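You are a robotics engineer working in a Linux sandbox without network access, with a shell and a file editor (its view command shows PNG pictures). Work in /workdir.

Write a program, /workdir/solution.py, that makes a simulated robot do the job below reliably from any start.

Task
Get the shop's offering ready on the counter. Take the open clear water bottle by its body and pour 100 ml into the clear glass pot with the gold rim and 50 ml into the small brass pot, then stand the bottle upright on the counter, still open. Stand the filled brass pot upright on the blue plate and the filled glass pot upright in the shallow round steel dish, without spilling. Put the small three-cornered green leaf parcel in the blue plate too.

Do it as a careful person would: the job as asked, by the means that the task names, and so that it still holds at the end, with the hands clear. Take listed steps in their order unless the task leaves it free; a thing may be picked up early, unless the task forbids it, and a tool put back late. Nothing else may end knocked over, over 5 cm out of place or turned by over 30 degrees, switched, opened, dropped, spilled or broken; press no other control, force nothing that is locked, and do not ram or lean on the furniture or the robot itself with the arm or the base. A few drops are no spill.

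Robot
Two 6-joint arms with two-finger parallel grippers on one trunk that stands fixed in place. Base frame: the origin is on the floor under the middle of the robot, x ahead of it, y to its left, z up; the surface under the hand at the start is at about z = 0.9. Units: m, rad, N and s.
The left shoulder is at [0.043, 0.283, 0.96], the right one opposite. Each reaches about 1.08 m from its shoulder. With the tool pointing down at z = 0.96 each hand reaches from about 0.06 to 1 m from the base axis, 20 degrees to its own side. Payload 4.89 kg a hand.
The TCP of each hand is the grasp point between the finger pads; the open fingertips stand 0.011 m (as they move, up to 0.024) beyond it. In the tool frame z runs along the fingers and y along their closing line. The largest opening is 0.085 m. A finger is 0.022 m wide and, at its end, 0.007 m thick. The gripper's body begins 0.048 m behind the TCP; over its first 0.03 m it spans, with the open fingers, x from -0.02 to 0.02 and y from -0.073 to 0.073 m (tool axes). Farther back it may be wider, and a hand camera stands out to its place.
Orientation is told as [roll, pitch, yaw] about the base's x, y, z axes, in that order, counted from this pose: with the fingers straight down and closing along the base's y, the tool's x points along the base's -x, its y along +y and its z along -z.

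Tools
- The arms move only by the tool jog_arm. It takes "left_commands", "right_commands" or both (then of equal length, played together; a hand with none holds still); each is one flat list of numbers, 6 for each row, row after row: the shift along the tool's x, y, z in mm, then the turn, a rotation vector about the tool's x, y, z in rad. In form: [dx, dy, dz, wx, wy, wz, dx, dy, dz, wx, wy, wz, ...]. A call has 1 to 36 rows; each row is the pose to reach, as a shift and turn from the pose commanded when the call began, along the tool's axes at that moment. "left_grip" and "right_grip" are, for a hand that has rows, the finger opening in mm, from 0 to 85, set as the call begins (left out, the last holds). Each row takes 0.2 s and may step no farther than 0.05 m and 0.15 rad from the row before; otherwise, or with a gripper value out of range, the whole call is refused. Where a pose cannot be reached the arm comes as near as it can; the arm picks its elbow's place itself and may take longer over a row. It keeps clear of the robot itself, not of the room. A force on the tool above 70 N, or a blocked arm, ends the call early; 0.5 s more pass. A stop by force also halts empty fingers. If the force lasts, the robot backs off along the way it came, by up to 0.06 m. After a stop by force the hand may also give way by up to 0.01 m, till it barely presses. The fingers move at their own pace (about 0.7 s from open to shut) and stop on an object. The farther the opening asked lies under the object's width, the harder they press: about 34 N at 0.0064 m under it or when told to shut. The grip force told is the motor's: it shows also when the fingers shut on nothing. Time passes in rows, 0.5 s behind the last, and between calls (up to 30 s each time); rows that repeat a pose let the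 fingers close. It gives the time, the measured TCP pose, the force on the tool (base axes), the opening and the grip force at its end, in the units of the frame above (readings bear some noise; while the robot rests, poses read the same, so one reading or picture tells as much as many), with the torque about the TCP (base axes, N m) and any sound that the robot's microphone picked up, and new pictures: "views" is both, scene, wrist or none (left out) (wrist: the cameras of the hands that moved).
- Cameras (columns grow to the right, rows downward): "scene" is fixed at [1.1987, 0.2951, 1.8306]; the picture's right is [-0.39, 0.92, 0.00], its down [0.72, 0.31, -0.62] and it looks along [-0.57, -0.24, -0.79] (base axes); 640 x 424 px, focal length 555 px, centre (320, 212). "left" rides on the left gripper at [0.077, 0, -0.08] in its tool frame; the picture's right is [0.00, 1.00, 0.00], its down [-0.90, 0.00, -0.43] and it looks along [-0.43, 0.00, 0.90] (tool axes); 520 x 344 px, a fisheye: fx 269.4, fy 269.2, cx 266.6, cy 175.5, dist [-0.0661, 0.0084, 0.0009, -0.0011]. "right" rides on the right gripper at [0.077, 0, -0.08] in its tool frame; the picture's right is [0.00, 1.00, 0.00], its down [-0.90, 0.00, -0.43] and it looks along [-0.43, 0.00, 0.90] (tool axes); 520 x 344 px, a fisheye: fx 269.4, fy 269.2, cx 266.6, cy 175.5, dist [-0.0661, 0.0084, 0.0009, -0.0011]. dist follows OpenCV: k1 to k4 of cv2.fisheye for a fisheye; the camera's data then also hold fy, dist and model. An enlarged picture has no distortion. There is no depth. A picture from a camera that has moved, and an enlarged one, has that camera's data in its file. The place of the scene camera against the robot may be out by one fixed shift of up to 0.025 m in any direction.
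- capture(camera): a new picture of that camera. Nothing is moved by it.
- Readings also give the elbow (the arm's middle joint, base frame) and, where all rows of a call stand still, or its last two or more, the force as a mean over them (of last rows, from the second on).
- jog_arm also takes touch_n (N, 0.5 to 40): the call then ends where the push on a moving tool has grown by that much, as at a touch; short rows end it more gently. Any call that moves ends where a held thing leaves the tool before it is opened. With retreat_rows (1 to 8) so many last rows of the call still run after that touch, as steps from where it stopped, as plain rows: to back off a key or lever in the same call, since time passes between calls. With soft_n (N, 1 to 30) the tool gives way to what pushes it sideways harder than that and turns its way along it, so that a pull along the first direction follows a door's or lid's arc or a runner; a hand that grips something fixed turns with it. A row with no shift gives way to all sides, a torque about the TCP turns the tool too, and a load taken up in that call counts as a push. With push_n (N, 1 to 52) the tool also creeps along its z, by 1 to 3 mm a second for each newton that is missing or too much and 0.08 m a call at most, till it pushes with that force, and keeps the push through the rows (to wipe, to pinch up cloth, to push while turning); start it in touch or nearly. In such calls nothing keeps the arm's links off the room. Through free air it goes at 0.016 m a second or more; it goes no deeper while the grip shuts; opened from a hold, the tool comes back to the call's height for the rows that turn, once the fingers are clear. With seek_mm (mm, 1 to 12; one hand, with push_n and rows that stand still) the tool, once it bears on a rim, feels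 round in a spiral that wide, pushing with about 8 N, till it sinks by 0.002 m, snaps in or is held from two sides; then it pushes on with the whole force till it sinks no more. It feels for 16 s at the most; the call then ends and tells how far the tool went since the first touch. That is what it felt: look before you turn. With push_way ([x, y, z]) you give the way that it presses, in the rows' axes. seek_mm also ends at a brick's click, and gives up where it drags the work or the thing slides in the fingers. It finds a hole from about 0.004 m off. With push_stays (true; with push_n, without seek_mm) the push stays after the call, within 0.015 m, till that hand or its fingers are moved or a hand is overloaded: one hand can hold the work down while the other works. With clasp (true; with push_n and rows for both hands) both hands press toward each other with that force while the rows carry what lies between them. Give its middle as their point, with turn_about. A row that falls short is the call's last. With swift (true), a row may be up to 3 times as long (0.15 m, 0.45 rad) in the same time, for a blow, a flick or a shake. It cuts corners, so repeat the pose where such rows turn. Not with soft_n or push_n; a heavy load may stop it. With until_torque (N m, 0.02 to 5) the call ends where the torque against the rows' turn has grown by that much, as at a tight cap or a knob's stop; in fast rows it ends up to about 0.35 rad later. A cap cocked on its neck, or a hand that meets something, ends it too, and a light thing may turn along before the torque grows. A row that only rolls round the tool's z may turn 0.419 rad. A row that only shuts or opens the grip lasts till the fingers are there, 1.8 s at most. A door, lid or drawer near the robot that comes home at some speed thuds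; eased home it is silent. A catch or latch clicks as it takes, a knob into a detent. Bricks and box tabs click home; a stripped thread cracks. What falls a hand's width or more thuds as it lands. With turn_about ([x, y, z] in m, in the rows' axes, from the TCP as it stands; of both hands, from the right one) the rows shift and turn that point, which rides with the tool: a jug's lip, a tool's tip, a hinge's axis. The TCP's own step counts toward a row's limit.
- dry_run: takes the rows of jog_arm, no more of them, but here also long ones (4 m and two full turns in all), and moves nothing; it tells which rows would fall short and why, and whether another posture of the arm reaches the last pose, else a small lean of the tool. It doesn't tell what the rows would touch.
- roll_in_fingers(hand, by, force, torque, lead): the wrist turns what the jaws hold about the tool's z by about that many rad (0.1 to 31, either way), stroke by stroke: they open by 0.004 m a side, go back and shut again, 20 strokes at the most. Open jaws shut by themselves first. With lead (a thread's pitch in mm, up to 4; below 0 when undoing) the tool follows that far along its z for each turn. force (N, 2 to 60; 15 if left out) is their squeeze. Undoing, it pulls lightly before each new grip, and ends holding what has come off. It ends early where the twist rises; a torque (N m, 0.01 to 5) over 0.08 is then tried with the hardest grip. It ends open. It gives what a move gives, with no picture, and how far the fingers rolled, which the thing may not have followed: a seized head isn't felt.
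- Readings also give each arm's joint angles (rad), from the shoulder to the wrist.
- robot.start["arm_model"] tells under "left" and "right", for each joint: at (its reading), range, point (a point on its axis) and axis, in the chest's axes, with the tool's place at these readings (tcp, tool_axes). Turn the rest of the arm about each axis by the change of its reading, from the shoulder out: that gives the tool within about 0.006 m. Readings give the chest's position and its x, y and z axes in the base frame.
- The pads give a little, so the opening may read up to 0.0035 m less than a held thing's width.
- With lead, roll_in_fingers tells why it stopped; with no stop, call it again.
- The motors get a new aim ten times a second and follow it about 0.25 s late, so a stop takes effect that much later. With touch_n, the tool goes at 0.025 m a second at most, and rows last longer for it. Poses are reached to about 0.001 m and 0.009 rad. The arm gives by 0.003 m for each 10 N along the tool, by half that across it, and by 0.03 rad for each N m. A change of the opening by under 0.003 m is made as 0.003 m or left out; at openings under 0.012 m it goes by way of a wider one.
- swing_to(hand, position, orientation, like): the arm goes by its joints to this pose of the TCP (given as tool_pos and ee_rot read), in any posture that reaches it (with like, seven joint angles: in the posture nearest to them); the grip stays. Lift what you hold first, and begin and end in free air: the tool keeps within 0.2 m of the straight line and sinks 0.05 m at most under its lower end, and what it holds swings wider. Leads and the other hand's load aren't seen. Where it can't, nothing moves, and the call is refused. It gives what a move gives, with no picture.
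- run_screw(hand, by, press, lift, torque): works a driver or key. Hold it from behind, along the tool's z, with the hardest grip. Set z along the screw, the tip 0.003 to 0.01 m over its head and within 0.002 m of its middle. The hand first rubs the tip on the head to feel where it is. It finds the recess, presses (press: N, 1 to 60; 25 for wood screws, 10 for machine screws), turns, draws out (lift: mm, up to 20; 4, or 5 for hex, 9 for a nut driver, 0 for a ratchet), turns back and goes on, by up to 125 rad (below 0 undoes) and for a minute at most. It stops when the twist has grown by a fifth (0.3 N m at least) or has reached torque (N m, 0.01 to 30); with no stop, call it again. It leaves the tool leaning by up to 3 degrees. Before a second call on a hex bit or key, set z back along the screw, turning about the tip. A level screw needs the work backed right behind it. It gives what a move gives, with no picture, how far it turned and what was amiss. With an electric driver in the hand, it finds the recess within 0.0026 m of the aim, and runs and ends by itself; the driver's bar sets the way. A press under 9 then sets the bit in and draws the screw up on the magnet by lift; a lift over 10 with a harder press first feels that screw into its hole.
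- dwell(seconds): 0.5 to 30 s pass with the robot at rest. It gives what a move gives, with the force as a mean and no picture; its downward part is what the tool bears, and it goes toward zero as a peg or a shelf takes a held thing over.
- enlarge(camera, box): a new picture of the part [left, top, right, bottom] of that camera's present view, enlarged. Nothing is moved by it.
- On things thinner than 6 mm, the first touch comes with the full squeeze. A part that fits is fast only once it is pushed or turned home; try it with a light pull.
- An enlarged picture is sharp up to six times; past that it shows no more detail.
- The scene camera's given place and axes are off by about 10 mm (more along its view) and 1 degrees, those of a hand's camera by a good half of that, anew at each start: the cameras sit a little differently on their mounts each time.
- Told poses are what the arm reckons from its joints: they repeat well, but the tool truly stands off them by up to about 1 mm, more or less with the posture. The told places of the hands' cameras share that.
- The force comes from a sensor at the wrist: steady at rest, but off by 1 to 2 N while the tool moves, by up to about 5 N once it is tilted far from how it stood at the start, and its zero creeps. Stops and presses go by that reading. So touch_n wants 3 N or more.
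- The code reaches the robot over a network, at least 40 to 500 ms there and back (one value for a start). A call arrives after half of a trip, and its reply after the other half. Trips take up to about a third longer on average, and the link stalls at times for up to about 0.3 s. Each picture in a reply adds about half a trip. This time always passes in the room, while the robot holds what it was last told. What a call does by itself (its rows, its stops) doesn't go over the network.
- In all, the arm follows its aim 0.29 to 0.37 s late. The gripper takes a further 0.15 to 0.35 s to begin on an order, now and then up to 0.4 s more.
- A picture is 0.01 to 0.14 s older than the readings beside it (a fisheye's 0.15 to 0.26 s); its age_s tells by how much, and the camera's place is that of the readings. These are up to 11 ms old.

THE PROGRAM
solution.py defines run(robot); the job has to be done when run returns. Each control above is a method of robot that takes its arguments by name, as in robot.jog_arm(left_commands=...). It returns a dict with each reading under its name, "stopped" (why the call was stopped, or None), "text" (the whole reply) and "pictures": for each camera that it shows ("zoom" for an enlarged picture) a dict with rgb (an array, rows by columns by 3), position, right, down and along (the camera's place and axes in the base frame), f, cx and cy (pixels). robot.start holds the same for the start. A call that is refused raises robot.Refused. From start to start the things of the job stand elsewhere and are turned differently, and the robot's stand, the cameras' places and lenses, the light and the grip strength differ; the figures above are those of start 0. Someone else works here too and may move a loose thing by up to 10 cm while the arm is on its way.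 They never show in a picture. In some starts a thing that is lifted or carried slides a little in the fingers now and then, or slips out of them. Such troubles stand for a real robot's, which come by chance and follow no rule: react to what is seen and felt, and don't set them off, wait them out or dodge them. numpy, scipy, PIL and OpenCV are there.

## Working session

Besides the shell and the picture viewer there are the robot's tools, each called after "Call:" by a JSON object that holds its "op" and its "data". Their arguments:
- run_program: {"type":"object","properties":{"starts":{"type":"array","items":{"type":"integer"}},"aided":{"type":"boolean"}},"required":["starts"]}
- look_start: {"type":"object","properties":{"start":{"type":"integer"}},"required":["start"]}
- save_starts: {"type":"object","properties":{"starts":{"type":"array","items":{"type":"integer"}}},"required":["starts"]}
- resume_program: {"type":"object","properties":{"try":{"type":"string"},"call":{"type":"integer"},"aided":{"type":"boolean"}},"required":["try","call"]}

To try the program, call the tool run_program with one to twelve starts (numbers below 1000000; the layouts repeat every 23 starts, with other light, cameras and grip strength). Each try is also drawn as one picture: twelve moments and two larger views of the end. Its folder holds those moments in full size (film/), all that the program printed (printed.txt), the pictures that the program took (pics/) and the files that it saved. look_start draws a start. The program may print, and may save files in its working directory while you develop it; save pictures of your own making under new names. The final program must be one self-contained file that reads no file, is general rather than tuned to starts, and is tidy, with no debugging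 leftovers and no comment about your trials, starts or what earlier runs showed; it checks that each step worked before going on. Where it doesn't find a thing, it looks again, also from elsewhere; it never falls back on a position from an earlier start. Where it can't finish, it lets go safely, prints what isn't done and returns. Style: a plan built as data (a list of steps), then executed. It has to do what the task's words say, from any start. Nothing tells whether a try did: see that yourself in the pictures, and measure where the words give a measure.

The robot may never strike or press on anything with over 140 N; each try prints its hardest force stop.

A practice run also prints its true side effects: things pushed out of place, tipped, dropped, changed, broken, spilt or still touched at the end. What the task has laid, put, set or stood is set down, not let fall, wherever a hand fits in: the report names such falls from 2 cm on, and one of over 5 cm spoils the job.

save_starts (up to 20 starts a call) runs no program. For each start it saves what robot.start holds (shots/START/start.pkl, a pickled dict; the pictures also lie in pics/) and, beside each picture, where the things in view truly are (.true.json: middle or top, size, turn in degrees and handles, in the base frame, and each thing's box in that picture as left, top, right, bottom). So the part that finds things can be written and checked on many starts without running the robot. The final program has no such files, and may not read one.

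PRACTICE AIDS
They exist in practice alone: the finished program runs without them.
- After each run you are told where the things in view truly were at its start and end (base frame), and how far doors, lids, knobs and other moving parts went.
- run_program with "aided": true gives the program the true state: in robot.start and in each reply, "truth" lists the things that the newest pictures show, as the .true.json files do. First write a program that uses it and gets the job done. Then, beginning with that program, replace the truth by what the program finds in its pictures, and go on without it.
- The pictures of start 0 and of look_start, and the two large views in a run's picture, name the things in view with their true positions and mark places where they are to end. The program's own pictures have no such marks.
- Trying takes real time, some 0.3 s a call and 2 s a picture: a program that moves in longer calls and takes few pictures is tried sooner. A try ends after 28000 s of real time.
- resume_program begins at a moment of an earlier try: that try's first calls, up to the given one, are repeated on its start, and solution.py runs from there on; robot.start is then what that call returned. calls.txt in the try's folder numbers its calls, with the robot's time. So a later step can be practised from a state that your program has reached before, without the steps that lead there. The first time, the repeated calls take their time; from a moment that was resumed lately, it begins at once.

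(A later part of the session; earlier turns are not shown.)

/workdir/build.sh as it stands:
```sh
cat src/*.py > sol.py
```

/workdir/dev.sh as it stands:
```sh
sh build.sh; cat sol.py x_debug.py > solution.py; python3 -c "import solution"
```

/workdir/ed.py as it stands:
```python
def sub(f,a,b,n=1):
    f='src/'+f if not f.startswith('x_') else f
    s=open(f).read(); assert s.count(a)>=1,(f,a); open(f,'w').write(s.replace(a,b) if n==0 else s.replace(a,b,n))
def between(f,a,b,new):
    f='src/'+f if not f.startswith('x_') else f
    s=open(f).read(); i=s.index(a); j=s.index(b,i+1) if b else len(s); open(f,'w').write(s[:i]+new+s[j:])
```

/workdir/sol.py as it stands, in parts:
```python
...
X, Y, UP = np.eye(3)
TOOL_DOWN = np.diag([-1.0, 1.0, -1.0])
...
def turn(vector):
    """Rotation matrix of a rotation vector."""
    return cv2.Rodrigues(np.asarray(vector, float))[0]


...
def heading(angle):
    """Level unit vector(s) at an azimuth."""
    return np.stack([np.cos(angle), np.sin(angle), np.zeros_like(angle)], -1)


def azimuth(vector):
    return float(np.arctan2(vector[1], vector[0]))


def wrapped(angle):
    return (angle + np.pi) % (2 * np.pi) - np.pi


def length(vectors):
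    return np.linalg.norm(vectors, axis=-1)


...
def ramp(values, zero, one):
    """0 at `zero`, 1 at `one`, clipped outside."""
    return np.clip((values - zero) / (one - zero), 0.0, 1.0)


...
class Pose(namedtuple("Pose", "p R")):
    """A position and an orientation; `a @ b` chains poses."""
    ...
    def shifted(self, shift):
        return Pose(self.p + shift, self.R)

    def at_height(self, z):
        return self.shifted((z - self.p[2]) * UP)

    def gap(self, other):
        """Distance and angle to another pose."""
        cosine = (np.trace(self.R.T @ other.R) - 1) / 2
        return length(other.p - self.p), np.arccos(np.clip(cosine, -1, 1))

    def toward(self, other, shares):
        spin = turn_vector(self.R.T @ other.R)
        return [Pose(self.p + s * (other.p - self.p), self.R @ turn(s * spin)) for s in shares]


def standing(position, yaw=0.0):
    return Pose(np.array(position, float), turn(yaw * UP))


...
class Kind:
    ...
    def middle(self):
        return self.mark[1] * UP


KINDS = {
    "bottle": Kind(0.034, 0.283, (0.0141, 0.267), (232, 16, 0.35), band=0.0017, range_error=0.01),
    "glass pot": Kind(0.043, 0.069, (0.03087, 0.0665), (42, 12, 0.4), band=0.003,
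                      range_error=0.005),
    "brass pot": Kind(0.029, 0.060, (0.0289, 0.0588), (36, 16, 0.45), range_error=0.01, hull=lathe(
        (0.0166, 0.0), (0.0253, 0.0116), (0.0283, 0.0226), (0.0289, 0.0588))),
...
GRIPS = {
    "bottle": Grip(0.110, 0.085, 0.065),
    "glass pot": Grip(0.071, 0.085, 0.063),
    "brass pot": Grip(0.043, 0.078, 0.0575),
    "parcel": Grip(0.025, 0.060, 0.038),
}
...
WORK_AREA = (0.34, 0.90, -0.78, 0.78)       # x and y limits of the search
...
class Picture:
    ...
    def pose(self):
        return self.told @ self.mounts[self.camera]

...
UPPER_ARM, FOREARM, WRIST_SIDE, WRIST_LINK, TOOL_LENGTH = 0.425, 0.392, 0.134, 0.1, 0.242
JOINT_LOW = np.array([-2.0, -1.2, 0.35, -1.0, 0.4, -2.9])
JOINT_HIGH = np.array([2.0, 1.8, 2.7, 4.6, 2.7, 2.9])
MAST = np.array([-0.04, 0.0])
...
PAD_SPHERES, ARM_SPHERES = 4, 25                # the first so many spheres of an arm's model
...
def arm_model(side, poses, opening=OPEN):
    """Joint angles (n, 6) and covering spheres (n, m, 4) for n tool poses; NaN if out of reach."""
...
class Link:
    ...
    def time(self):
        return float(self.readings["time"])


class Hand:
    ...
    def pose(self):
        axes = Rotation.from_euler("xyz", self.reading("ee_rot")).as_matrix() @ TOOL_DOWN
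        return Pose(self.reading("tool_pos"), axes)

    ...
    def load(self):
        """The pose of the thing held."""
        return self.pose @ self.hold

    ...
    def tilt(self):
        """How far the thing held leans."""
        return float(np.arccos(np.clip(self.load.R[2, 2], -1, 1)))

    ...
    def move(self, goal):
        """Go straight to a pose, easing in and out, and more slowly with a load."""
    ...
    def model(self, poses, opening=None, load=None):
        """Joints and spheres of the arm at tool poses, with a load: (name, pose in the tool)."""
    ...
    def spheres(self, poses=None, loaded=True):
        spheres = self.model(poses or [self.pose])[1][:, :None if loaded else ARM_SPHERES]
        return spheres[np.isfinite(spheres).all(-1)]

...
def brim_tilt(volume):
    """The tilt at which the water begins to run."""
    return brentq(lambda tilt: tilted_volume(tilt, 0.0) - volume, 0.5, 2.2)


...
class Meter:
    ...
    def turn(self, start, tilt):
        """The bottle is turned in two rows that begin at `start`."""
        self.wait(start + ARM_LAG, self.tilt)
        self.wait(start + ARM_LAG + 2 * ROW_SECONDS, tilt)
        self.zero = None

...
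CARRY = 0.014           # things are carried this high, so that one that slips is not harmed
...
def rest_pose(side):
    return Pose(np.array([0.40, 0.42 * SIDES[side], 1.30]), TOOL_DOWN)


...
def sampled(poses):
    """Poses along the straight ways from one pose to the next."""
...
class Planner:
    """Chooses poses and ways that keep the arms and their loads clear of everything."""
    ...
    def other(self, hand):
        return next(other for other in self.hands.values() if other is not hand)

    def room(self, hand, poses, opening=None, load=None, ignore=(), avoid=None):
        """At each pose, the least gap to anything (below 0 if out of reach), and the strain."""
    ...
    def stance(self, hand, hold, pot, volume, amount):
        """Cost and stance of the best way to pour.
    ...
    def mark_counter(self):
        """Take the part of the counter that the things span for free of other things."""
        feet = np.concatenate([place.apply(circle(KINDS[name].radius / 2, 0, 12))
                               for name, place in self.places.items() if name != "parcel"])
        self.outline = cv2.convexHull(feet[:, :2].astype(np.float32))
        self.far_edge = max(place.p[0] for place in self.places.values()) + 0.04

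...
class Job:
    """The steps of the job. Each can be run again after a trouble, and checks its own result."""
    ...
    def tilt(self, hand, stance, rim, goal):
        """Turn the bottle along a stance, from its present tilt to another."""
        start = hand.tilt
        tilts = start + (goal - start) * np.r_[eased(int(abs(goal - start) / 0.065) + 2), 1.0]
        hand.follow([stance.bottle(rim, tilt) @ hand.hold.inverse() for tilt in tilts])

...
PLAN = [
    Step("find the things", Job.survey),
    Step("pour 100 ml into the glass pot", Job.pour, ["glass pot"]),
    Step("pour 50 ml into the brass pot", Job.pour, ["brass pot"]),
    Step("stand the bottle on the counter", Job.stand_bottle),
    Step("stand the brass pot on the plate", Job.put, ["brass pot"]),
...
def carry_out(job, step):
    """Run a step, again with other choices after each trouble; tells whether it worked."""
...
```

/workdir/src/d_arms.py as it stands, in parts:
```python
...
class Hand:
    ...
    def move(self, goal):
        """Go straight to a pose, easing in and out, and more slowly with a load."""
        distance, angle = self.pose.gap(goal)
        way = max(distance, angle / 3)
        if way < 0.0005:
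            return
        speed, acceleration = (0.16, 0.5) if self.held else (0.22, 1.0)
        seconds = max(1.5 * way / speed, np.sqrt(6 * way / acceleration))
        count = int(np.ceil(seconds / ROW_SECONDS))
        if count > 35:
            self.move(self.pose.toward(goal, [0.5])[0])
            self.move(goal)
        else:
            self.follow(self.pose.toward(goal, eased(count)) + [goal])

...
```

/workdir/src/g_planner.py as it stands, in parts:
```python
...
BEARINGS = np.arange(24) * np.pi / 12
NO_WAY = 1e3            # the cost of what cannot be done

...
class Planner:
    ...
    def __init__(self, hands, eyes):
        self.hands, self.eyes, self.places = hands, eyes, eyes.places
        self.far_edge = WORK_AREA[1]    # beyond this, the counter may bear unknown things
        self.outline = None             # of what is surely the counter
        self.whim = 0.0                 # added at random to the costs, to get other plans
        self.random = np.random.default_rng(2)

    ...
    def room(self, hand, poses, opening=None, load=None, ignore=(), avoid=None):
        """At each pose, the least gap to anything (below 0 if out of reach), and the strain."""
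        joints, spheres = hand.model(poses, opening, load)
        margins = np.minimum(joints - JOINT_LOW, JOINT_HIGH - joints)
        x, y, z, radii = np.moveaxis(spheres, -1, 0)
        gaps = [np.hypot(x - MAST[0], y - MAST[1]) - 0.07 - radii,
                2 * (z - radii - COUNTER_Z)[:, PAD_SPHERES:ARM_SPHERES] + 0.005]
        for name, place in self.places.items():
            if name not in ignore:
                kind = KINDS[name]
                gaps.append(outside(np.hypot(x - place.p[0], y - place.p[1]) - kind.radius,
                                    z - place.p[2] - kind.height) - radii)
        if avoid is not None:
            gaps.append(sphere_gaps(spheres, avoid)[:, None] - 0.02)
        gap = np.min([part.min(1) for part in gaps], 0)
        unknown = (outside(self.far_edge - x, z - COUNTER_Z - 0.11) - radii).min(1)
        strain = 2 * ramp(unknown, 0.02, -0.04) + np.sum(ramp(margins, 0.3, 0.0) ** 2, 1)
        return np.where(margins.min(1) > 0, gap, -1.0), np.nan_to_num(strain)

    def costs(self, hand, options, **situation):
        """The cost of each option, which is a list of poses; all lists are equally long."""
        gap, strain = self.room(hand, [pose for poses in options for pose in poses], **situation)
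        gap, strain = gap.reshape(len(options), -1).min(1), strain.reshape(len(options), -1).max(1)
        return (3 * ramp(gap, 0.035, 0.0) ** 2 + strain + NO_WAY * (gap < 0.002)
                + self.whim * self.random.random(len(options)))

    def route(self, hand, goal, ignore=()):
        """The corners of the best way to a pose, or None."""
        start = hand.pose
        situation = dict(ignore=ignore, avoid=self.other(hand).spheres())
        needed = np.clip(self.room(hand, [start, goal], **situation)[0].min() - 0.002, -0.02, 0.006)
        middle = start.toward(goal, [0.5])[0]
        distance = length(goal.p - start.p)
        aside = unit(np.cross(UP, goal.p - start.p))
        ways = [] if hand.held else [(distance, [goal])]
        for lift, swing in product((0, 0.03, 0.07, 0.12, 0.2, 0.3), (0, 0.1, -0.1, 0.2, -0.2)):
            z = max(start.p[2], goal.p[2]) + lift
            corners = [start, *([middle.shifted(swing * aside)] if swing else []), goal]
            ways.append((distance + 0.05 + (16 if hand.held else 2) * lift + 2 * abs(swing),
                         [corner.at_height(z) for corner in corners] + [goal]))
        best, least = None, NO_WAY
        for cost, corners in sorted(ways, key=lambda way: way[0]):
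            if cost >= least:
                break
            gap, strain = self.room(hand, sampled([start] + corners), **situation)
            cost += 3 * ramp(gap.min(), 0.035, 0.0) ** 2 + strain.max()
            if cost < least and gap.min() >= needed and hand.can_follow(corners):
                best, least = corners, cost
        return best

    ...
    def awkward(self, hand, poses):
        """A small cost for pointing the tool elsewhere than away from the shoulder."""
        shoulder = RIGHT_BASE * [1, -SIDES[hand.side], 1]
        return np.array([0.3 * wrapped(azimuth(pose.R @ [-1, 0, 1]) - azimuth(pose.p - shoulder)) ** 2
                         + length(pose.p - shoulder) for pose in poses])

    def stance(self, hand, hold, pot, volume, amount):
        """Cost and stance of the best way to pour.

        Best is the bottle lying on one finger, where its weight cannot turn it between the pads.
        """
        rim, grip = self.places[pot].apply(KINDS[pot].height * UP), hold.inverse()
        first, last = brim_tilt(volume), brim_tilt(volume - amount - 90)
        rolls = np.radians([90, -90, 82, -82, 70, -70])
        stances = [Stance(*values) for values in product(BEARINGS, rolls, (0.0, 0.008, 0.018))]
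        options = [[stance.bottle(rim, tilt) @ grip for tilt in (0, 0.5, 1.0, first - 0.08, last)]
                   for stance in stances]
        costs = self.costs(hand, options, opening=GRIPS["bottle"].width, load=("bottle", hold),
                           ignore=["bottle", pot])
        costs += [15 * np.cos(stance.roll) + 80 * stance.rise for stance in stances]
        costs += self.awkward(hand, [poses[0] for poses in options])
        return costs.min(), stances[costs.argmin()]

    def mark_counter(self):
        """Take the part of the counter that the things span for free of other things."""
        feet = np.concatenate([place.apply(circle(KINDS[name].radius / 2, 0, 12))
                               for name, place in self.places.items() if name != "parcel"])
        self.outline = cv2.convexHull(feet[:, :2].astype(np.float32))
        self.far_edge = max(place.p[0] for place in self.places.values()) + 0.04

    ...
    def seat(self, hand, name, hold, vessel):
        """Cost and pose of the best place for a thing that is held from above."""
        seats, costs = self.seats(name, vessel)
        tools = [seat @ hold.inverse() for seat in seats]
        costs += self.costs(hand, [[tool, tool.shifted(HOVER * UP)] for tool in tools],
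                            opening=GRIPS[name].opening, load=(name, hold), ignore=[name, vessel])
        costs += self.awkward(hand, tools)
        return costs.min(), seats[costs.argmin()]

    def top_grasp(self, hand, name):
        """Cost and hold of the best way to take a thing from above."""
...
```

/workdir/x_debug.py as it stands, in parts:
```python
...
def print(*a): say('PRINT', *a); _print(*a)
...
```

```bash
cd /workdir && cat > t22.py <<'EOF'
# kinematic dry run of the whole plan with perfect eyes: python3 t22.py first last [shake]
import sys,json,glob,pickle,time
import sol
from sol import *
N={'water bottle':'bottle','glass pot':'glass pot','brass pot':'brass pot','blue plate':'plate','parts dish':'dish','leaf parcel':'parcel'}
class Fake:
    class Refused(Exception): pass
    def __init__(s,st): s.start=st; s.t=0; s.job=None; s.j5=[]; s.lift=0
    def dry_run(s,**k): return {'text':'every row is in reach'}
    def dwell(s,seconds): return {'left_mean force':[0,0,0],'right_mean force':[0,0,0]}
    def jog_arm(s,**k):
        side='left' if 'left_commands' in k else 'right'; h=s.job.hands[side]; rows=np.reshape(k[side+'_commands'],(-1,6))
        st=np.diff(np.r_[np.zeros((1,6)),rows],axis=0); assert len(rows)<=36 and length(st[:,:3]).max()<50 and length(st[:,3:]).max()<.15,st
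        ps=[h.pose@Pose(r[:3]/1e3,turn(r[3:])) for r in rows]; p=ps[-1]; o={'stopped':None}
        j=arm_model(side,[h.pose]+ps)[0]; s.j5.append(np.abs(np.diff(j,axis=0)).max()/.2)
        if 'touch_n' in k and h.held: p=h.pose.shifted(-CARRY*UP); o['stopped']='touch'
        if h.held and h.tilt<.3: s.lift=max(s.lift,h.load.p[2]-.9)
        s.t+=.2*len(rows)+.5; o.update({'time':s.t,side+'_tool_pos':list(p.p),side+'_ee_rot':list(Rotation.from_matrix(p.R@TOOL_DOWN.T).as_euler('xyz'))})
        if side+'_grip' in k:
            w=k[side+'_grip']/1e3
            if w==0: w=GRIPS[min(GRIPS,key=lambda n:length((s.job.places[n].p-p.p)[:2]))].width
            o[side+'_grip_width']=w
        return o
def layout(k,shake):
    t=json.load(open(glob.glob(f'shots/{k%23}/pics/*scene.true.json')[0])); t=t['things'] if isinstance(t,dict) else t; P={}
    for x in t:
        if x['name'] in N: P[N[x['name']]]=standing(x['centre'][:2]+[.9],np.radians(x['yaw']) if 'parcel' in x['name'] else 0)
        if x['name']=='counter top': P['cap']=standing([x['top'][0]-.053,x['top'][1]-.1,.9])
    rng=np.random.default_rng(k); moved=''
    while shake:
        n=rng.choice(list(N.values())); q=P[n].shifted(rng.uniform(.03,.1)*heading(rng.uniform(0,7)))
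        if all(length(q.p-P[m].p)>KINDS[n].radius+KINDS[m].radius+.01 for m in P if m!=n) and .5<q.p[0]<.79: P[n]=q; moved=n; break
    return P,moved
def trial(k,shake):
    st=pickle.load(open(f'shots/{k%23}/start.pkl','rb')); r=Fake(st); job=r.job=Job(r); e=job.eyes; P,moved=layout(k,shake); job.places.update(P); job.planner.mark_counter(); notes=[]
    V=[np.random.default_rng(k).uniform(400,620)]
    e.look=lambda *a,**k:True; e.confirm=lambda n:True; e.search=lambda *a:[]; e.check_hold=lambda h:None; e.volume=lambda *a:V[0]
    def meter_out(hand,stance,rim,meter,wanted):
        job.tilt(hand,stance,rim,brim_tilt(V[0]-wanted-50)); meter.poured+=wanted; meter.volume-=wanted; V[0]-=wanted
        notes.append(f'{hand.side[0]}{np.degrees(wrapped(stance.bearing)):.0f},{np.degrees(stance.roll):.0f},{stance.rise*1e3:.0f}')
    job.meter_out=meter_out; sol.print=lambda *a:notes.append('!'+str(a[0])); t0=time.process_time()
    for side,h in job.hands.items(): h.move(rest_pose(side))
    ok=all(carry_out(job,step) for step in PLAN[1:])
    return f'{k:3} {moved:9} {"ok" if ok else "FAIL"} t{r.t:4.0f} cpu{time.process_time()-t0:3.0f} jrate {max(r.j5):.1f} lift {r.lift*1e3:3.0f} '+' '.join(notes)[:330]
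if __name__=='__main__':
    from multiprocessing import Pool
    for l in Pool().starmap(trial,[(k,len(sys.argv)>3) for k in range(int(sys.argv[1]),int(sys.argv[2]))],1): print(l)
EOF
python3 - <<'EOF'
from ed import *
sub('d_arms.py','0.35, -1.0, 0.4, -2.9','0.35, -1.0, 0.25, -2.9')
sub('d_arms.py','2.7, 4.6, 2.7, 2.9','2.7, 4.6, 2.9, 2.9')
EOF
sh build.sh; time python3 t22.py 0 23; python3 - <<'EOF'
import pickle
st=pickle.load(open('/workdir/shots/0/start.pkl','rb'))
m=st['arm_model']['right']
print(m if not isinstance(m,dict) else {k:(v if k!='joints' else [j['range'] for j in v]) for k,v in m.items()})
EOF
```

```text
  0           ok t 169 cpu  3 jrate 1.4 lift  79 r-15,90,0 r15,90,0
  1           ok t 182 cpu  3 jrate 2.3 lift 134 r0,90,0 r30,90,0
  2           ok t 179 cpu  3 jrate 3.1 lift  49 r0,90,0 r15,90,0
  3           ok t 173 cpu  3 jrate 1.9 lift  49 r-15,90,0 r30,90,0
  4           ok t 173 cpu  3 jrate 2.3 lift  79 r0,90,0 r30,90,0
  5           ok t 182 cpu  3 jrate 2.2 lift  79 l-45,90,0 l-15,-90,0
  6           ok t 179 cpu  4 jrate 2.4 lift  79 r0,90,0 r45,-90,0
  7           FAIL t  80 cpu  6 jrate 1.3 lift  14 l-30,-90,0 !pour 50 ml into the brass pot: there is no free way for the left hand !pour 50 ml into the brass pot: there is no free way for the left hand !pour 50 ml into the brass pot: there is no free way for the left hand !pour 50 ml into the brass pot: there is no free way for the left hand !pour 50 ml into the brass pot: the
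  8           ok t 179 cpu  4 jrate 2.7 lift  84 r0,90,0 r45,90,0
  9           ok t 189 cpu  3 jrate 1.8 lift  84 r15,90,0 r30,90,0
 10           FAIL t  87 cpu  6 jrate 1.5 lift  14 r0,-90,0 !pour 50 ml into the brass pot: there is no free way for the right hand !pour 50 ml into the brass pot: there is no free way for the right hand !pour 50 ml into the brass pot: there is no free way for the right hand !pour 50 ml into the brass pot: there is no free way for the right hand !pour 50 ml into the brass pot: t
 11           ok t 171 cpu  3 jrate 2.7 lift  49 r-15,90,0 r30,90,0
 12           ok t 184 cpu  4 jrate 2.5 lift  84 r-15,90,0 r60,-90,0
 13           ok t 171 cpu  4 jrate 3.1 lift  79 r0,90,0 r45,90,0
 14           FAIL t  87 cpu  5 jrate 1.5 lift  14 r15,-90,0 !pour 50 ml into the brass pot: there is no free way for the right hand !pour 50 ml into the brass pot: there is no free way for the right hand !pour 50 ml into the brass pot: there is no free way for the right hand !pour 50 ml into the brass pot: there is no free way for the right hand !pour 50 ml into the brass pot: 
 15           ok t 178 cpu  4 jrate 1.9 lift  49 r-15,90,0 r45,-90,0
 16           ok t 178 cpu  4 jrate 2.3 lift  79 r-15,90,0 r45,-90,0
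 17           ok t 169 cpu  3 jrate 2.4 lift  49 r0,90,0 r30,90,0
 18           ok t 192 cpu  4 jrate 2.1 lift 134 r0,90,0 r45,-90,0 !stand the brass pot on the plate: there is no free way for the right hand
 19           ok t 186 cpu  4 jrate 2.0 lift  49 l-15,-90,0 !pour 50 ml into the brass pot: there is no free way for the left hand l-15,-90,0
 20           ok t 181 cpu  4 jrate 2.2 lift  49 r0,90,0 r45,-90,0
 21           ok t 178 cpu  3 jrate 1.7 lift  49 r15,90,0 r15,90,0
 22           ok t 173 cpu  3 jrate 1.4 lift  49 r15,-90,0 r45,-90,0
{'at': [0.30299, -0.07697, 0.0, 1.39923, 1.32174, 1.57097, 0.30264], 'range': [[-2.96706, 2.96706], [-1.65806, 1.95477], [0.0, 0.0], [0.03491, 2.86234], [-1.15192, 4.76475], [-2.96706, 2.96706], [-3.05433, 3.05433]], 'point': [[0.06, -0.42, 0.0], [0.0188, -0.2883, 0.0], [0.0188, -0.2883, 0.0], [0.0268, -0.4231, 0.4237], [0.3894, -0.3097, 0.5202], [0.3515, -0.1885, 0.5202], [0.4469, -0.1587, 0.4201]], 'axis': [[0.0, 0.0, 1.0], [-0.2984, 0.9544, 0.0], [0.0, 0.0, 0.0], [-0.2984, 0.9544, 0.0], [0.2984, -0.9544, 0.0], [-0.9544, -0.2984, 0.0006], [-0.0005, -0.0003, -1.0]], 'slides': [False, False, False, False, False, False, False], 'tcp': [0.4468, -0.1587, 0.2781], 'tool_axes': [[-1.0, -0.0003, 0.0005], [-0.0003, 1.0, -0.0003], [-0.0005, -0.0003, -1.0]]}
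real	0m44.074s
user	1m19.553s
sys	0m3.862s
```

```bash
cd /workdir && cat > /tmp/d.py <<'EOF'
import sys; sys.path.insert(0,'/workdir')
from t22 import *
_r=Planner.route; seen=[0]
def route(s,h,goal,**k):
    r=_r(s,h,goal,**k)
    if r is None and not seen[0]:
        seen[0]=1; print(h.side,h.held,h.pose.p.round(2),round(np.degrees(azimuth(h.pose.R@[-1,0,1]))),goal.p.round(2),round(np.degrees(azimuth(goal.R@[-1,0,1]))),{n:p.p[:2].round(2).tolist() for n,p in s.places.items()})
        ps=sampled([h.pose,h.pose.shifted(.07*UP),goal.shifted(.07*UP),goal]); g,_=s.room(h,ps,avoid=s.other(h).spheres()); j,_=h.model(ps); print((g*1e3).round().astype(int).tolist()); print(j[::5].round(2))
    return r
Planner.route=route
for k in (7,10,18,19): seen[0]=0; trial(k,False)
EOF
python3 /tmp/d.py
```

```text
left bottle [ 0.52 -0.11  1.02] -120 [0.62 0.22 1.02] 75 {'glass pot': [0.64, -0.18], 'brass pot': [0.76, 0.19], 'cap': [0.77, -0.05], 'plate': [0.6, 0.57], 'dish': [0.58, -0.38], 'parcel': [0.6, 0.35]}
[66, 66, 66, 69, 74, 78, 82, 87, 92, 99, 106, 113, -1000, -1000, -1000, -1000, -1000, -1000, -1000, -1000, -1000, -1000, -1000, -1000, -1000, -1000, 107, 109, 104, 100, 96, 94, 88, 81, 68, 57, 47, 40]
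[[ 0.33  0.51  1.52  1.58  0.43 -2.06]
 [ 0.32  0.51  1.29  1.15  0.49 -2.27]
 [ 0.31  0.85  0.64  0.43  0.87 -2.8 ]
 [ 0.36   nan   nan   nan  1.28 -3.02]
 [ 0.42   nan   nan   nan  1.68  3.1 ]
 [ 0.48  1.07  0.21  0.16  2.09  2.91]
 [ 0.5   0.64  1.03  0.77  2.49  2.58]
 [ 0.49  0.44  1.51  1.45  2.7   2.12]]
right bottle [ 0.54 -0.24  1.02] -90 [ 0.35 -0.07  1.02] 120 {'glass pot': [0.68, -0.24], 'brass pot': [0.47, 0.0], 'cap': [0.72, 0.0], 'plate': [0.57, 0.62], 'dish': [0.53, -0.45], 'parcel': [0.44, 0.14]}
[66, 66, 66, 69, 74, 81, 89, 96, 104, 112, -1000, -1000, -1000, -1000, -1000, -1000, -1000, -1000, -1000, -1000, -1000, -1000, -1000, -1000, -1000, 85, 85, 85, 85, 87, 88, 91, 85, 81, 80, 80]
[[ 0.49  0.46  1.51  1.11  2.53  2.53]
 [ 0.48  0.45  1.32  0.83  2.46  2.62]
 [ 0.43  0.61  1.04  0.53  2.08  2.91]
 [ 0.35  0.64  0.99  0.45  1.72  3.08]
 [ 0.24  0.53  1.17  0.52  1.36 -3.06]
 [ 0.14  0.31  1.5   0.69  1.01 -2.89]
 [ 0.06 -0.    1.89  0.96  0.67 -2.6 ]
 [ 0.05 -0.    2.09  1.25  0.6  -2.51]]
right None [ 0.63 -0.07  1.01] -74 [ 0.4  -0.42  1.3 ] 0 {'glass pot': [0.48, -0.24], 'brass pot': [0.51, -0.01], 'cap': [0.72, -0.1], 'plate': [0.52, 0.53], 'dish': [0.58, -0.37], 'parcel': [0.67, 0.07], 'bottle': [0.65, -0.16]}
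[32, 48, 48, 48, 48, 36, 23, 13, 4, -1, -2, 3, 12, 23, 36, 49, 65, 82, 100, 118, 137, 156, 163, 159, 153, 145, 137, 132, 129, 129, 133, 127, 122, 117, 113]
[[ 0.66  0.76  1.07  1.09  2.61  2.39]
 [ 0.66  0.63  1.07  1.07  2.61  2.25]
 [ 0.58  0.28  1.45  1.56  2.5   1.6 ]
 [ 0.45 -0.    1.6   1.72  2.28  1.08]
 [ 0.23 -0.21  1.59  1.62  1.99  0.62]
 [-0.08 -0.29  1.43  1.33  1.72  0.12]
 [-0.41 -0.23  1.15  0.92  1.57 -0.41]]
left bottle [ 0.59 -0.09  1.02] -105 [0.63 0.24 1.02] 90 {'glass pot': [0.73, -0.13], 'brass pot': [0.78, 0.24], 'cap': [0.77, 0.0], 'plate': [0.61, 0.55], 'dish': [0.53, -0.19], 'parcel': [0.55, 0.06]}
[19, 27, 38, 52, 66, 72, 78, 76, 71, 66, 62, 59, 57, -1000, -1000, -1000, -1000, -1000, -1000, -1000, -1000, -1000, -1000, -1000, -1000, -1000, -1000, -1000, -1000, 103, 99, 95, 93, 91, 85, 81, 71, 57]
[[ 0.25  0.53  1.61  2.11  0.38 -1.6 ]
 [ 0.24  0.48  1.41  1.59  0.4  -1.89]
 [ 0.21  0.81  0.72  0.55  0.73 -2.68]
 [ 0.25   nan   nan   nan  1.14 -2.96]
 [ 0.31   nan   nan   nan  1.54 -3.13]
 [ 0.37   nan   nan   nan  1.94  2.98]
 [ 0.42  0.81  0.71  0.51  2.35  2.73]
 [ 0.42  0.59  1.22  1.02  2.58  2.45]]
```

```bash
cd /workdir && python3 - <<'EOF'
from ed import *
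between('g_planner.py','        ways = [] if hand.held','        best, least = None','''        spins = (0, np.pi) if start.gap(goal)[1] > 1.5 else (0,)
        ways = [] if hand.held else [(distance, [goal])]
        for lift, swing, spin in product(LIFTS, SWINGS, spins):
            z = max(start.p[2], goal.p[2]) + lift
            halfway = Pose(middle.p + swing * aside, turn(spin * UP) @ middle.R)
            corners = [start, halfway, goal] if swing or spin else [start, goal]
            cost = distance + 0.05 + (30 if hand.held else 2) * lift + 2 * abs(swing) + 0.1 * spin
            ways.append((cost, [corner.at_height(z) for corner in corners] + [goal]))
''')
sub('g_planner.py','NO_WAY = 1e3','LIFTS = (0.0, 0.03, 0.07, 0.12, 0.2, 0.3)\nSWINGS = (0.0, 0.1, -0.1, 0.2, -0.2)\nNO_WAY = 1e3')
sub('g_planner.py','''        costs += self.awkward(hand, [poses[0] for poses in options])
''','''        costs += self.awkward(hand, [poses[0] for poses in options])
        if hand.held:
            costs += [0.2 * hand.pose.gap(poses[0])[1] for poses in options]
''')
sub('d_arms.py','''        distance, angle = self.pose.gap(goal)
        way = max(distance, angle / 3)
''','''        distance, angle = self.pose.gap(goal)
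        joints, _ = arm_model(self.side, self.pose.toward(goal, np.linspace(0, 1, 21)))
        sweep = 20 * np.abs(np.nan_to_num(wrapped(np.diff(joints, axis=0)))).max()
        way = max(distance, angle / 3, min(sweep / 8, angle))
''')
s=open('t22.py').read()
s=s.replace("s.lift=0","s.lift={}").replace("s.lift=max(s.lift,h.load.p[2]-.9)","s.lift[h.held]=max(s.lift.get(h.held,0),round((h.load.p[2]-.9)*1e3))").replace("lift {r.lift*1e3:3.0f}","lift {list(r.lift.values())}")
open('t22.py','w').write(s)
EOF
sh build.sh; time python3 t22.py 0 23
```

```text
  0           ok t 171 cpu  4 jrate 1.3 lift [14, 41, 37, 79] r-15,90,0 r15,90,0
  1           ok t 186 cpu  4 jrate 1.2 lift [134, 41, 37, 79] r0,90,0 r30,90,0
  2           ok t 181 cpu  4 jrate 1.4 lift [14, 41, 37, 49] r-15,90,0 r15,90,0
  3           ok t 177 cpu  4 jrate 1.5 lift [14, 41, 37, 49] r-15,90,0 r30,90,0
  4           ok t 176 cpu  4 jrate 1.5 lift [14, 41, 37, 79] r0,90,0 r30,90,0
  5           ok t 180 cpu  4 jrate 1.5 lift [44, 41, 37, 49] l-45,90,0 l-30,90,8
  6           ok t 185 cpu  4 jrate 1.5 lift [14, 41, 37, 79] r0,90,0 r45,-90,0
  7           ok t 171 cpu  4 jrate 1.3 lift [14, 41, 37, 79] l-30,-90,0 l0,-90,0
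  8           ok t 183 cpu  3 jrate 1.2 lift [84, 41, 37, 49] r0,90,0 r45,90,0
  9           ok t 184 cpu  4 jrate 1.2 lift [44, 41, 37, 49] r15,90,0 r15,90,0
 10           ok t 185 cpu  3 jrate 1.4 lift [14, 41, 37, 79] r0,90,0 r15,90,0
 11           ok t 175 cpu  4 jrate 1.5 lift [14, 41, 37, 49] r-15,90,0 r15,90,0
 12           ok t 193 cpu  3 jrate 1.3 lift [84, 41, 37, 79] r-15,90,0 r60,-90,0
 13           ok t 178 cpu  3 jrate 1.5 lift [44, 41, 37, 79] r0,90,0 r30,90,0
 14           ok t 181 cpu  3 jrate 1.5 lift [14, 41, 37, 49] r15,-90,0 r30,90,0
 15           ok t 187 cpu  3 jrate 1.4 lift [14, 41, 37, 49] r-15,90,0 r45,-90,0
 16           ok t 188 cpu  3 jrate 1.4 lift [14, 41, 37, 79] r-15,90,0 r45,-90,0
 17           ok t 172 cpu  4 jrate 1.4 lift [14, 41, 37, 49] r0,90,0 r30,90,0
 18           ok t 197 cpu  4 jrate 1.2 lift [134, 41, 37, 79] r0,90,0 r45,-90,0 !stand the brass pot on the plate: there is no free way for the right hand
 19           ok t 177 cpu  3 jrate 1.5 lift [44, 41, 37, 49] l-15,-90,0 l-15,-90,0
 20           ok t 188 cpu  3 jrate 1.4 lift [14, 44, 37, 49] r0,90,0 r45,-90,0
 21           ok t 181 cpu  4 jrate 1.2 lift [14, 44, 37, 49] r15,90,0 r15,90,0
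 22           ok t 172 cpu  3 jrate 1.4 lift [14, 41, 37, 49] r0,90,0 r15,90,0
real	0m40.659s
user	1m16.490s
sys	0m3.059s
```

```bash
cd /workdir && cat > /tmp/d.py <<'EOF'
import sys; sys.path.insert(0,'/workdir')
from t22 import *
_r=Planner.route
def route(s,h,goal,**k):
    r=_r(s,h,goal,**k)
    if r is None or (h.held=='bottle' and max(c.p[2] for c in r)>1.06):
        print(h.side,h.held,h.pose.p.round(2),round(np.degrees(azimuth(h.pose.R@[-1,0,1]))),goal.p.round(2),round(np.degrees(azimuth(goal.R@[-1,0,1]))),{n:p.p[:2].round(2).tolist() for n,p in s.places.items()})
        ps=sampled([h.pose,h.pose.at_height(goal.p[2]),goal]); g,st=s.room(h,ps,avoid=s.other(h).spheres()); j,_=h.model(ps); print((g*1e3).round().astype(int).tolist(),st.max())
    return r
Planner.route=route
for k in (1,8,12,18): print(k); trial(k,False)
EOF
python3 /tmp/d.py
```

```text
1
right bottle [ 0.49 -0.12  1.02] -15 [ 0.35 -0.24  1.02] 90 {'glass pot': [0.49, -0.23], 'brass pot': [0.6, 0.11], 'cap': [0.72, -0.1], 'plate': [0.62, 0.36], 'dish': [0.61, -0.42], 'parcel': [0.71, 0.12]}
[30, 30, 24, 19, 15, 11, 9, 7, -1000, -1000, -1000, -1000, -1000, -1000, -1000, 30, 29, 38, 50, 58, 66] 1.294877183330978
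8
right bottle [ 0.51 -0.04  1.02] 15 [ 0.33 -0.21  1.02] 90 {'glass pot': [0.48, -0.21], 'brass pot': [0.67, 0.14], 'cap': [0.72, -0.05], 'plate': [0.54, 0.41], 'dish': [0.61, -0.24], 'parcel': [0.47, 0.11]}
[63, 63, 72, 64, 54, 44, 34, 28, -1000, -1000, -1000, 27, 34, 43, 53, 66] 1.2208747102965691
12
right bottle [ 0.52 -0.07  1.02] 0 [ 0.36 -0.21  1.02] 75 {'glass pot': [0.5, -0.25], 'brass pot': [0.47, 0.08], 'cap': [0.72, -0.05], 'plate': [0.62, 0.32], 'dish': [0.61, -0.51], 'parcel': [0.58, 0.03]}
[29, 29, 43, 57, 68, 60, 53, 47, -1000, -1000, -1000, -1000, -1000, 51, 38, 38] 1.257216863641786
right bottle [ 0.36 -0.21  1.02] 75 [ 0.39 -0.05  1.02] -30 {'glass pot': [0.5, -0.25], 'brass pot': [0.47, 0.08], 'cap': [0.72, -0.05], 'plate': [0.62, 0.32], 'dish': [0.61, -0.51], 'parcel': [0.58, 0.03]}
[38, 38, 25, 26, -1000, -1000, -1000, -1000, -1000, -1000, -1000, -1000, 96, 101, 100, 85, 73, 64, 59, 59, 64] 1.3170448531472005
18
right bottle [ 0.33 -0.24  1.02] 90 [ 0.4  -0.11  1.02] -45 {'glass pot': [0.48, -0.24], 'brass pot': [0.51, -0.01], 'cap': [0.72, -0.1], 'plate': [0.52, 0.53], 'dish': [0.58, -0.37], 'parcel': [0.67, 0.07]}
[66, 66, 51, 24, -3, -28, -45, -46, -1000, -1000, -1000, -1000, -1000, -1000, -1000, -1000, 43, 44, 46, 47, 49, 51, 53, 56, 59, 62] 2.273810064389782
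right None [ 0.63 -0.07  1.01] -74 [ 0.4  -0.42  1.3 ] 0 {'glass pot': [0.48, -0.24], 'brass pot': [0.51, -0.01], 'cap': [0.72, -0.1], 'plate': [0.52, 0.53], 'dish': [0.58, -0.37], 'parcel': [0.67, 0.07], 'bottle': [0.65, -0.16]}
[32, 48, 48, 48, 48, 48, 48, 48, 48, 48, 51, 59, 71, -1000, -1000, -1000, -1000, 103, 99, 96, 95, 95, 97, 101, 108, 118, 130, 144, 159, 164, 161, 154, 144, 134, 124, 117, 113] 1.0008644886717983
right None [ 0.63 -0.07  1.01] -74 [ 0.4  -0.42  1.3 ] 0 {'glass pot': [0.48, -0.24], 'brass pot': [0.51, -0.01], 'cap': [0.72, -0.1], 'plate': [0.52, 0.53], 'dish': [0.58, -0.37], 'parcel': [0.67, 0.07], 'bottle': [0.65, -0.16]}
[32, 48, 48, 48, 48, 48, 48, 48, 48, 48, 51, 59, 71, -1000, -1000, -1000, -1000, 103, 99, 96, 95, 95, 97, 101, 108, 118, 130, 144, 159, 164, 161, 154, 144, 134, 124, 117, 113] 1.0008644886717983
```

```bash
cd /workdir && python3 - <<'EOF'
import json,glob
for k in range(23):
    t=json.load(open(glob.glob(f'shots/{k}/pics/*scene.true.json')[0])); t=t['things'] if isinstance(t,dict) else t
    c=[x for x in t if x['name']=='counter top'][0]
    print(k,c['top'],c['size'],' '.join(f"{x['name'][:5]} {x['centre'][0]:.2f},{x['centre'][1]:.2f}" for x in t if 'centre' in x and x['name'] in('water bottle','glass pot','brass pot','blue plate','parts dish','leaf parcel')))
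EOF
```

```text
0 [0.823, 0.05, 0.9] [1.481, 0.706] water 0.65,0.05 glass 0.68,-0.22 brass 0.74,0.19 blue  0.71,0.42 parts 0.67,-0.39 leaf  0.53,0.24
1 [0.773, 0.001, 0.9] [1.481, 0.706] water 0.49,-0.12 glass 0.49,-0.23 brass 0.60,0.11 blue  0.62,0.36 parts 0.61,-0.42 leaf  0.71,0.12
2 [0.773, 0.0, 0.9] [1.481, 0.706] water 0.54,-0.00 glass 0.53,-0.24 brass 0.75,0.10 blue  0.56,0.37 parts 0.62,-0.42 leaf  0.46,0.13
3 [0.823, 0.05, 0.9] [1.481, 0.706] water 0.55,-0.11 glass 0.63,-0.30 brass 0.49,0.08 blue  0.57,0.52 parts 0.63,-0.46 leaf  0.75,0.20
4 [0.823, 0.051, 0.9] [1.481, 0.706] water 0.63,-0.06 glass 0.62,-0.24 brass 0.68,0.17 blue  0.61,0.57 parts 0.64,-0.52 leaf  0.50,0.28
5 [0.823, 0.1, 0.9] [1.481, 0.706] water 0.56,-0.03 glass 0.60,-0.14 brass 0.68,0.16 blue  0.66,0.40 parts 0.64,-0.32 leaf  0.55,0.11
6 [0.823, 0.051, 0.9] [1.481, 0.706] water 0.68,-0.09 glass 0.69,-0.23 brass 0.65,0.08 blue  0.68,0.41 parts 0.62,-0.57 leaf  0.51,0.16
7 [0.823, 0.05, 0.9] [1.481, 0.706] water 0.61,-0.04 glass 0.64,-0.18 brass 0.76,0.19 blue  0.60,0.57 parts 0.58,-0.38 leaf  0.59,0.35
8 [0.773, 0.05, 0.9] [1.481, 0.706] water 0.51,-0.04 glass 0.48,-0.21 brass 0.67,0.14 blue  0.54,0.41 parts 0.61,-0.24 leaf  0.47,0.11
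9 [0.873, 0.1, 0.9] [1.481, 0.706] water 0.70,0.01 glass 0.70,-0.13 brass 0.55,0.03 blue  0.62,0.63 parts 0.59,-0.45 leaf  0.65,0.22
10 [0.773, 0.1, 0.9] [1.481, 0.706] water 0.62,-0.07 glass 0.69,-0.24 brass 0.47,0.00 blue  0.57,0.62 parts 0.53,-0.45 leaf  0.43,0.14
11 [0.823, 0.0, 0.9] [1.481, 0.706] water 0.62,-0.10 glass 0.59,-0.35 brass 0.67,0.03 blue  0.57,0.41 parts 0.59,-0.64 leaf  0.53,0.11
12 [0.773, 0.051, 0.9] [1.481, 0.706] water 0.52,-0.07 glass 0.50,-0.25 brass 0.47,0.07 blue  0.62,0.32 parts 0.61,-0.51 leaf  0.58,0.03
13 [0.773, 0.051, 0.9] [1.481, 0.706] water 0.57,-0.07 glass 0.53,-0.20 brass 0.51,0.20 blue  0.60,0.42 parts 0.53,-0.38 leaf  0.66,0.05
14 [0.823, 0.05, 0.9] [1.481, 0.706] water 0.62,-0.09 glass 0.75,-0.31 brass 0.68,0.07 blue  0.63,0.39 parts 0.65,-0.50 leaf  0.53,0.15
15 [0.773, 0.001, 0.9] [1.481, 0.706] water 0.54,-0.08 glass 0.57,-0.23 brass 0.54,0.04 blue  0.55,0.53 parts 0.48,-0.51 leaf  0.58,0.26
16 [0.773, 0.101, 0.9] [1.481, 0.706] water 0.51,0.03 glass 0.57,-0.21 brass 0.71,0.15 blue  0.57,0.59 parts 0.53,-0.44 leaf  0.58,0.18
17 [0.873, 0.05, 0.9] [1.481, 0.706] water 0.64,-0.03 glass 0.61,-0.23 brass 0.66,0.20 blue  0.63,0.43 parts 0.68,-0.44 leaf  0.78,0.20
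18 [0.773, 0.001, 0.9] [1.481, 0.706] water 0.61,-0.14 glass 0.47,-0.24 brass 0.51,-0.01 blue  0.52,0.53 parts 0.58,-0.37 leaf  0.67,0.07
19 [0.823, 0.1, 0.9] [1.481, 0.706] water 0.69,0.14 glass 0.73,-0.13 brass 0.78,0.24 blue  0.61,0.55 parts 0.53,-0.19 leaf  0.55,0.06
20 [0.773, 0.1, 0.9] [1.481, 0.706] water 0.53,0.07 glass 0.61,-0.15 brass 0.71,0.11 blue  0.56,0.48 parts 0.55,-0.32 leaf  0.58,0.24
21 [0.773, 0.051, 0.9] [1.481, 0.706] water 0.47,-0.13 glass 0.65,-0.17 brass 0.51,0.01 blue  0.55,0.43 parts 0.50,-0.45 leaf  0.50,0.17
22 [0.823, 0.1, 0.9] [1.481, 0.706] water 0.66,-0.03 glass 0.74,-0.21 brass 0.69,0.12 blue  0.58,0.43 parts 0.66,-0.40 leaf  0.55,0.18
```

View /workdir/start0/pics/000_scene.png

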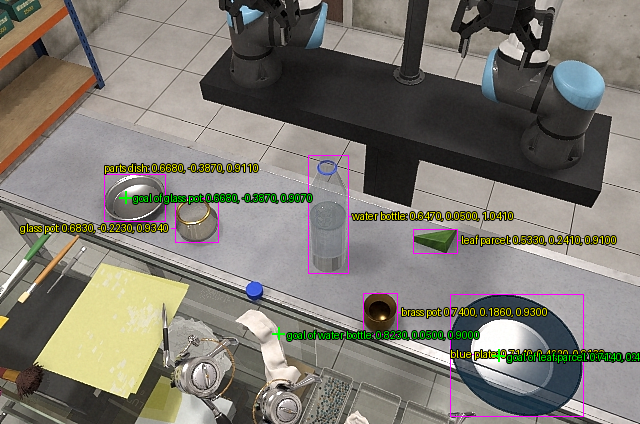

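```bash
cd /workdir && python3 - <<'EOF'
from ed import *
between('g_planner.py','        spins = (0, np.pi)','        best, least = None','''        turns = start.toward(goal, [0.5, 0.0, 1.0])
        if start.gap(goal)[1] > 1.5:
            turns.append(standing(np.zeros(3), np.pi) @ turns[0])
        ways = [] if hand.held else [(distance, [goal])]
        for lift, swing, (rank, turned) in product(LIFTS, SWINGS, enumerate(turns)):
            z = max(start.p[2], goal.p[2]) + lift
            halfway = Pose((start.p + goal.p) / 2 + swing * aside, turned.R)
            corners = [start, halfway, goal] if swing or rank else [start, goal]
            cost = distance + (30 if hand.held else 2) * lift + 2 * abs(swing) + 0.05 * (1 + rank)
            ways.append((cost, [corner.at_height(z) for corner in corners] + [goal]))
''')
sub('g_planner.py','''        middle = start.toward(goal, [0.5])[0]
''','')
sub('g_planner.py','''        self.far_edge = WORK_AREA[1]    # beyond this, the counter may bear unknown things
''','''        self.near_edge = WORK_AREA[0]   # before this, the counter may end
        self.far_edge = WORK_AREA[1]    # beyond this, the counter may bear unknown things
''')
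sub('g_planner.py','''        return np.where(margins.min(1) > 0''','''        if spheres.shape[1] > ARM_SPHERES:
            strain += ramp(x[:, 0], self.near_edge, self.near_edge - 0.1)
        return np.where(margins.min(1) > 0''')
sub('g_planner.py','''        self.far_edge = max(place''','''        self.near_edge = min(place.p[0] for place in self.places.values())
        self.far_edge = max(place''')
sub('g_planner.py','''        costs += self.awkward(hand, tools)
        return costs.min(), seats''','''        costs += self.awkward(hand, tools)
        parcel = hand.load if hand.held == "parcel" else self.places["parcel"]
        costs += [(8 if name == "parcel" else -8) * length(seat.p - parcel.p) for seat in seats]
        return costs.min(), seats''')
EOF
sh build.sh; time python3 t22.py 0 23
```

```text
  0           ok t 172 cpu  4 jrate 1.3 lift [14, 41, 37, 49] r-15,90,0 r15,90,0
  1           ok t 184 cpu  4 jrate 1.2 lift [44, 41, 37, 49] r0,90,0 r30,90,0
  2           ok t 179 cpu  4 jrate 1.7 lift [14, 41, 37, 49] r-15,90,0 r15,90,0
  3           ok t 177 cpu  4 jrate 1.5 lift [14, 41, 37, 49] r-15,90,0 r30,90,0
  4           ok t 173 cpu  4 jrate 1.5 lift [14, 41, 37, 49] r-15,90,0 r30,90,0
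  5           ok t 179 cpu  4 jrate 1.5 lift [44, 41, 37, 49] l-45,90,0 l-30,90,8
  6           ok t 179 cpu  4 jrate 1.5 lift [14, 41, 37, 49] r-15,90,0 r45,-90,0
  7           ok t 168 cpu  4 jrate 1.3 lift [14, 41, 37, 49] l-45,90,0 l-15,90,0
  8           ok t 177 cpu  4 jrate 1.5 lift [44, 41, 37, 49] r0,90,0 r45,90,0
  9           ok t 184 cpu  5 jrate 1.2 lift [44, 41, 37, 49] r15,90,0 r15,90,0
 10           ok t 180 cpu  4 jrate 1.4 lift [14, 41, 37, 49] r0,90,0 r15,90,0
 11           ok t 171 cpu  4 jrate 1.5 lift [14, 41, 37, 49] r-15,90,0 r30,90,0
 12           ok t 189 cpu  4 jrate 1.6 lift [44, 41, 37, 49] r-15,90,0 r60,-90,0
 13           ok t 176 cpu  4 jrate 1.5 lift [14, 41, 37, 49] r0,90,0 r30,90,0
 14           ok t 172 cpu  3 jrate 1.5 lift [14, 41, 37, 49] r15,-90,0 r45,-90,0
 15           ok t 177 cpu  4 jrate 1.3 lift [14, 44, 37, 49] l-60,90,0 l-45,90,0
 16           ok t 183 cpu  4 jrate 1.6 lift [14, 41, 37, 49] r-15,90,0 r45,-90,0
 17           ok t 177 cpu  4 jrate 1.4 lift [14, 41, 37, 49] r0,90,0 r30,90,0
 18           ok t 194 cpu  6 jrate 1.3 lift [134, 41, 37, 49] r0,90,0 r45,-90,0 !stand the brass pot on the plate: there is no free way for the right hand
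 19           ok t 177 cpu  4 jrate 1.5 lift [44, 41, 37, 49] l-15,-90,0 l-15,-90,0
 20           ok t 183 cpu  4 jrate 1.4 lift [14, 44, 37, 49] r0,90,0 r45,-90,0
 21           ok t 180 cpu  4 jrate 1.2 lift [14, 44, 37, 49] r15,90,0 r15,90,0
 22           ok t 180 cpu  4 jrate 1.4 lift [14, 41, 37, 49] r0,90,0 r45,-90,0
real	0m49.824s
user	1m31.197s
sys	0m2.877s
```

```bash
cd /workdir && python3 - <<'EOF'
from ed import *
between('g_planner.py','        ways = [] if hand.held','        best, least = None','''        ways = []
        for lift, swing, (rank, turned) in product(LIFTS, SWINGS, enumerate(turns)):
            z = min(start.p[2], goal.p[2]) + lift
            halfway = Pose((start.p + goal.p) / 2 + swing * aside, turned.R)
            corners = [start, halfway, goal] if swing or rank else [start, goal]
            ways.append(((30 if hand.held else 1) * lift + 2 * abs(swing) + 0.05 * rank,
                         [corner.at_height(max(z, corner.p[2])) for corner in corners] + [goal]))
''')
sub('g_planner.py','''        distance = length(goal.p - start.p)
''','')
sub('g_planner.py','0.12, 0.2, 0.3)','0.12, 0.2, 0.3, 0.4)')
EOF
sh build.sh; python3 t22.py 0 23 | awk '{ if ($0 ~ /!|FAIL|134|84|79/) print }'; python3 t22.py 23 92 s | awk '{ if ($0 ~ /!|FAIL|134|84,|79\]|70,|82,/) print }'
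```

```text
  8           ok t 179 cpu  3 jrate 1.5 lift [44, 44, 44, 52] r0,90,0 r45,90,0
 18           ok t 199 cpu  4 jrate 1.3 lift [134, 44, 44, 49] r0,90,0 r45,-90,0
 41 plate     ok t 200 cpu  5 jrate 1.3 lift [134, 44, 44, 52] r0,90,0 r45,-90,0
 64 plate     ok t 200 cpu  5 jrate 1.3 lift [134, 44, 44, 52] r0,90,0 r45,-90,0
 87 plate     ok t 200 cpu  4 jrate 1.3 lift [134, 44, 44, 49] r0,90,0 r45,-90,0
```

```bash
cd /workdir && sh dev.sh && python3 -c "import solution"
```

```text
(no output)
```

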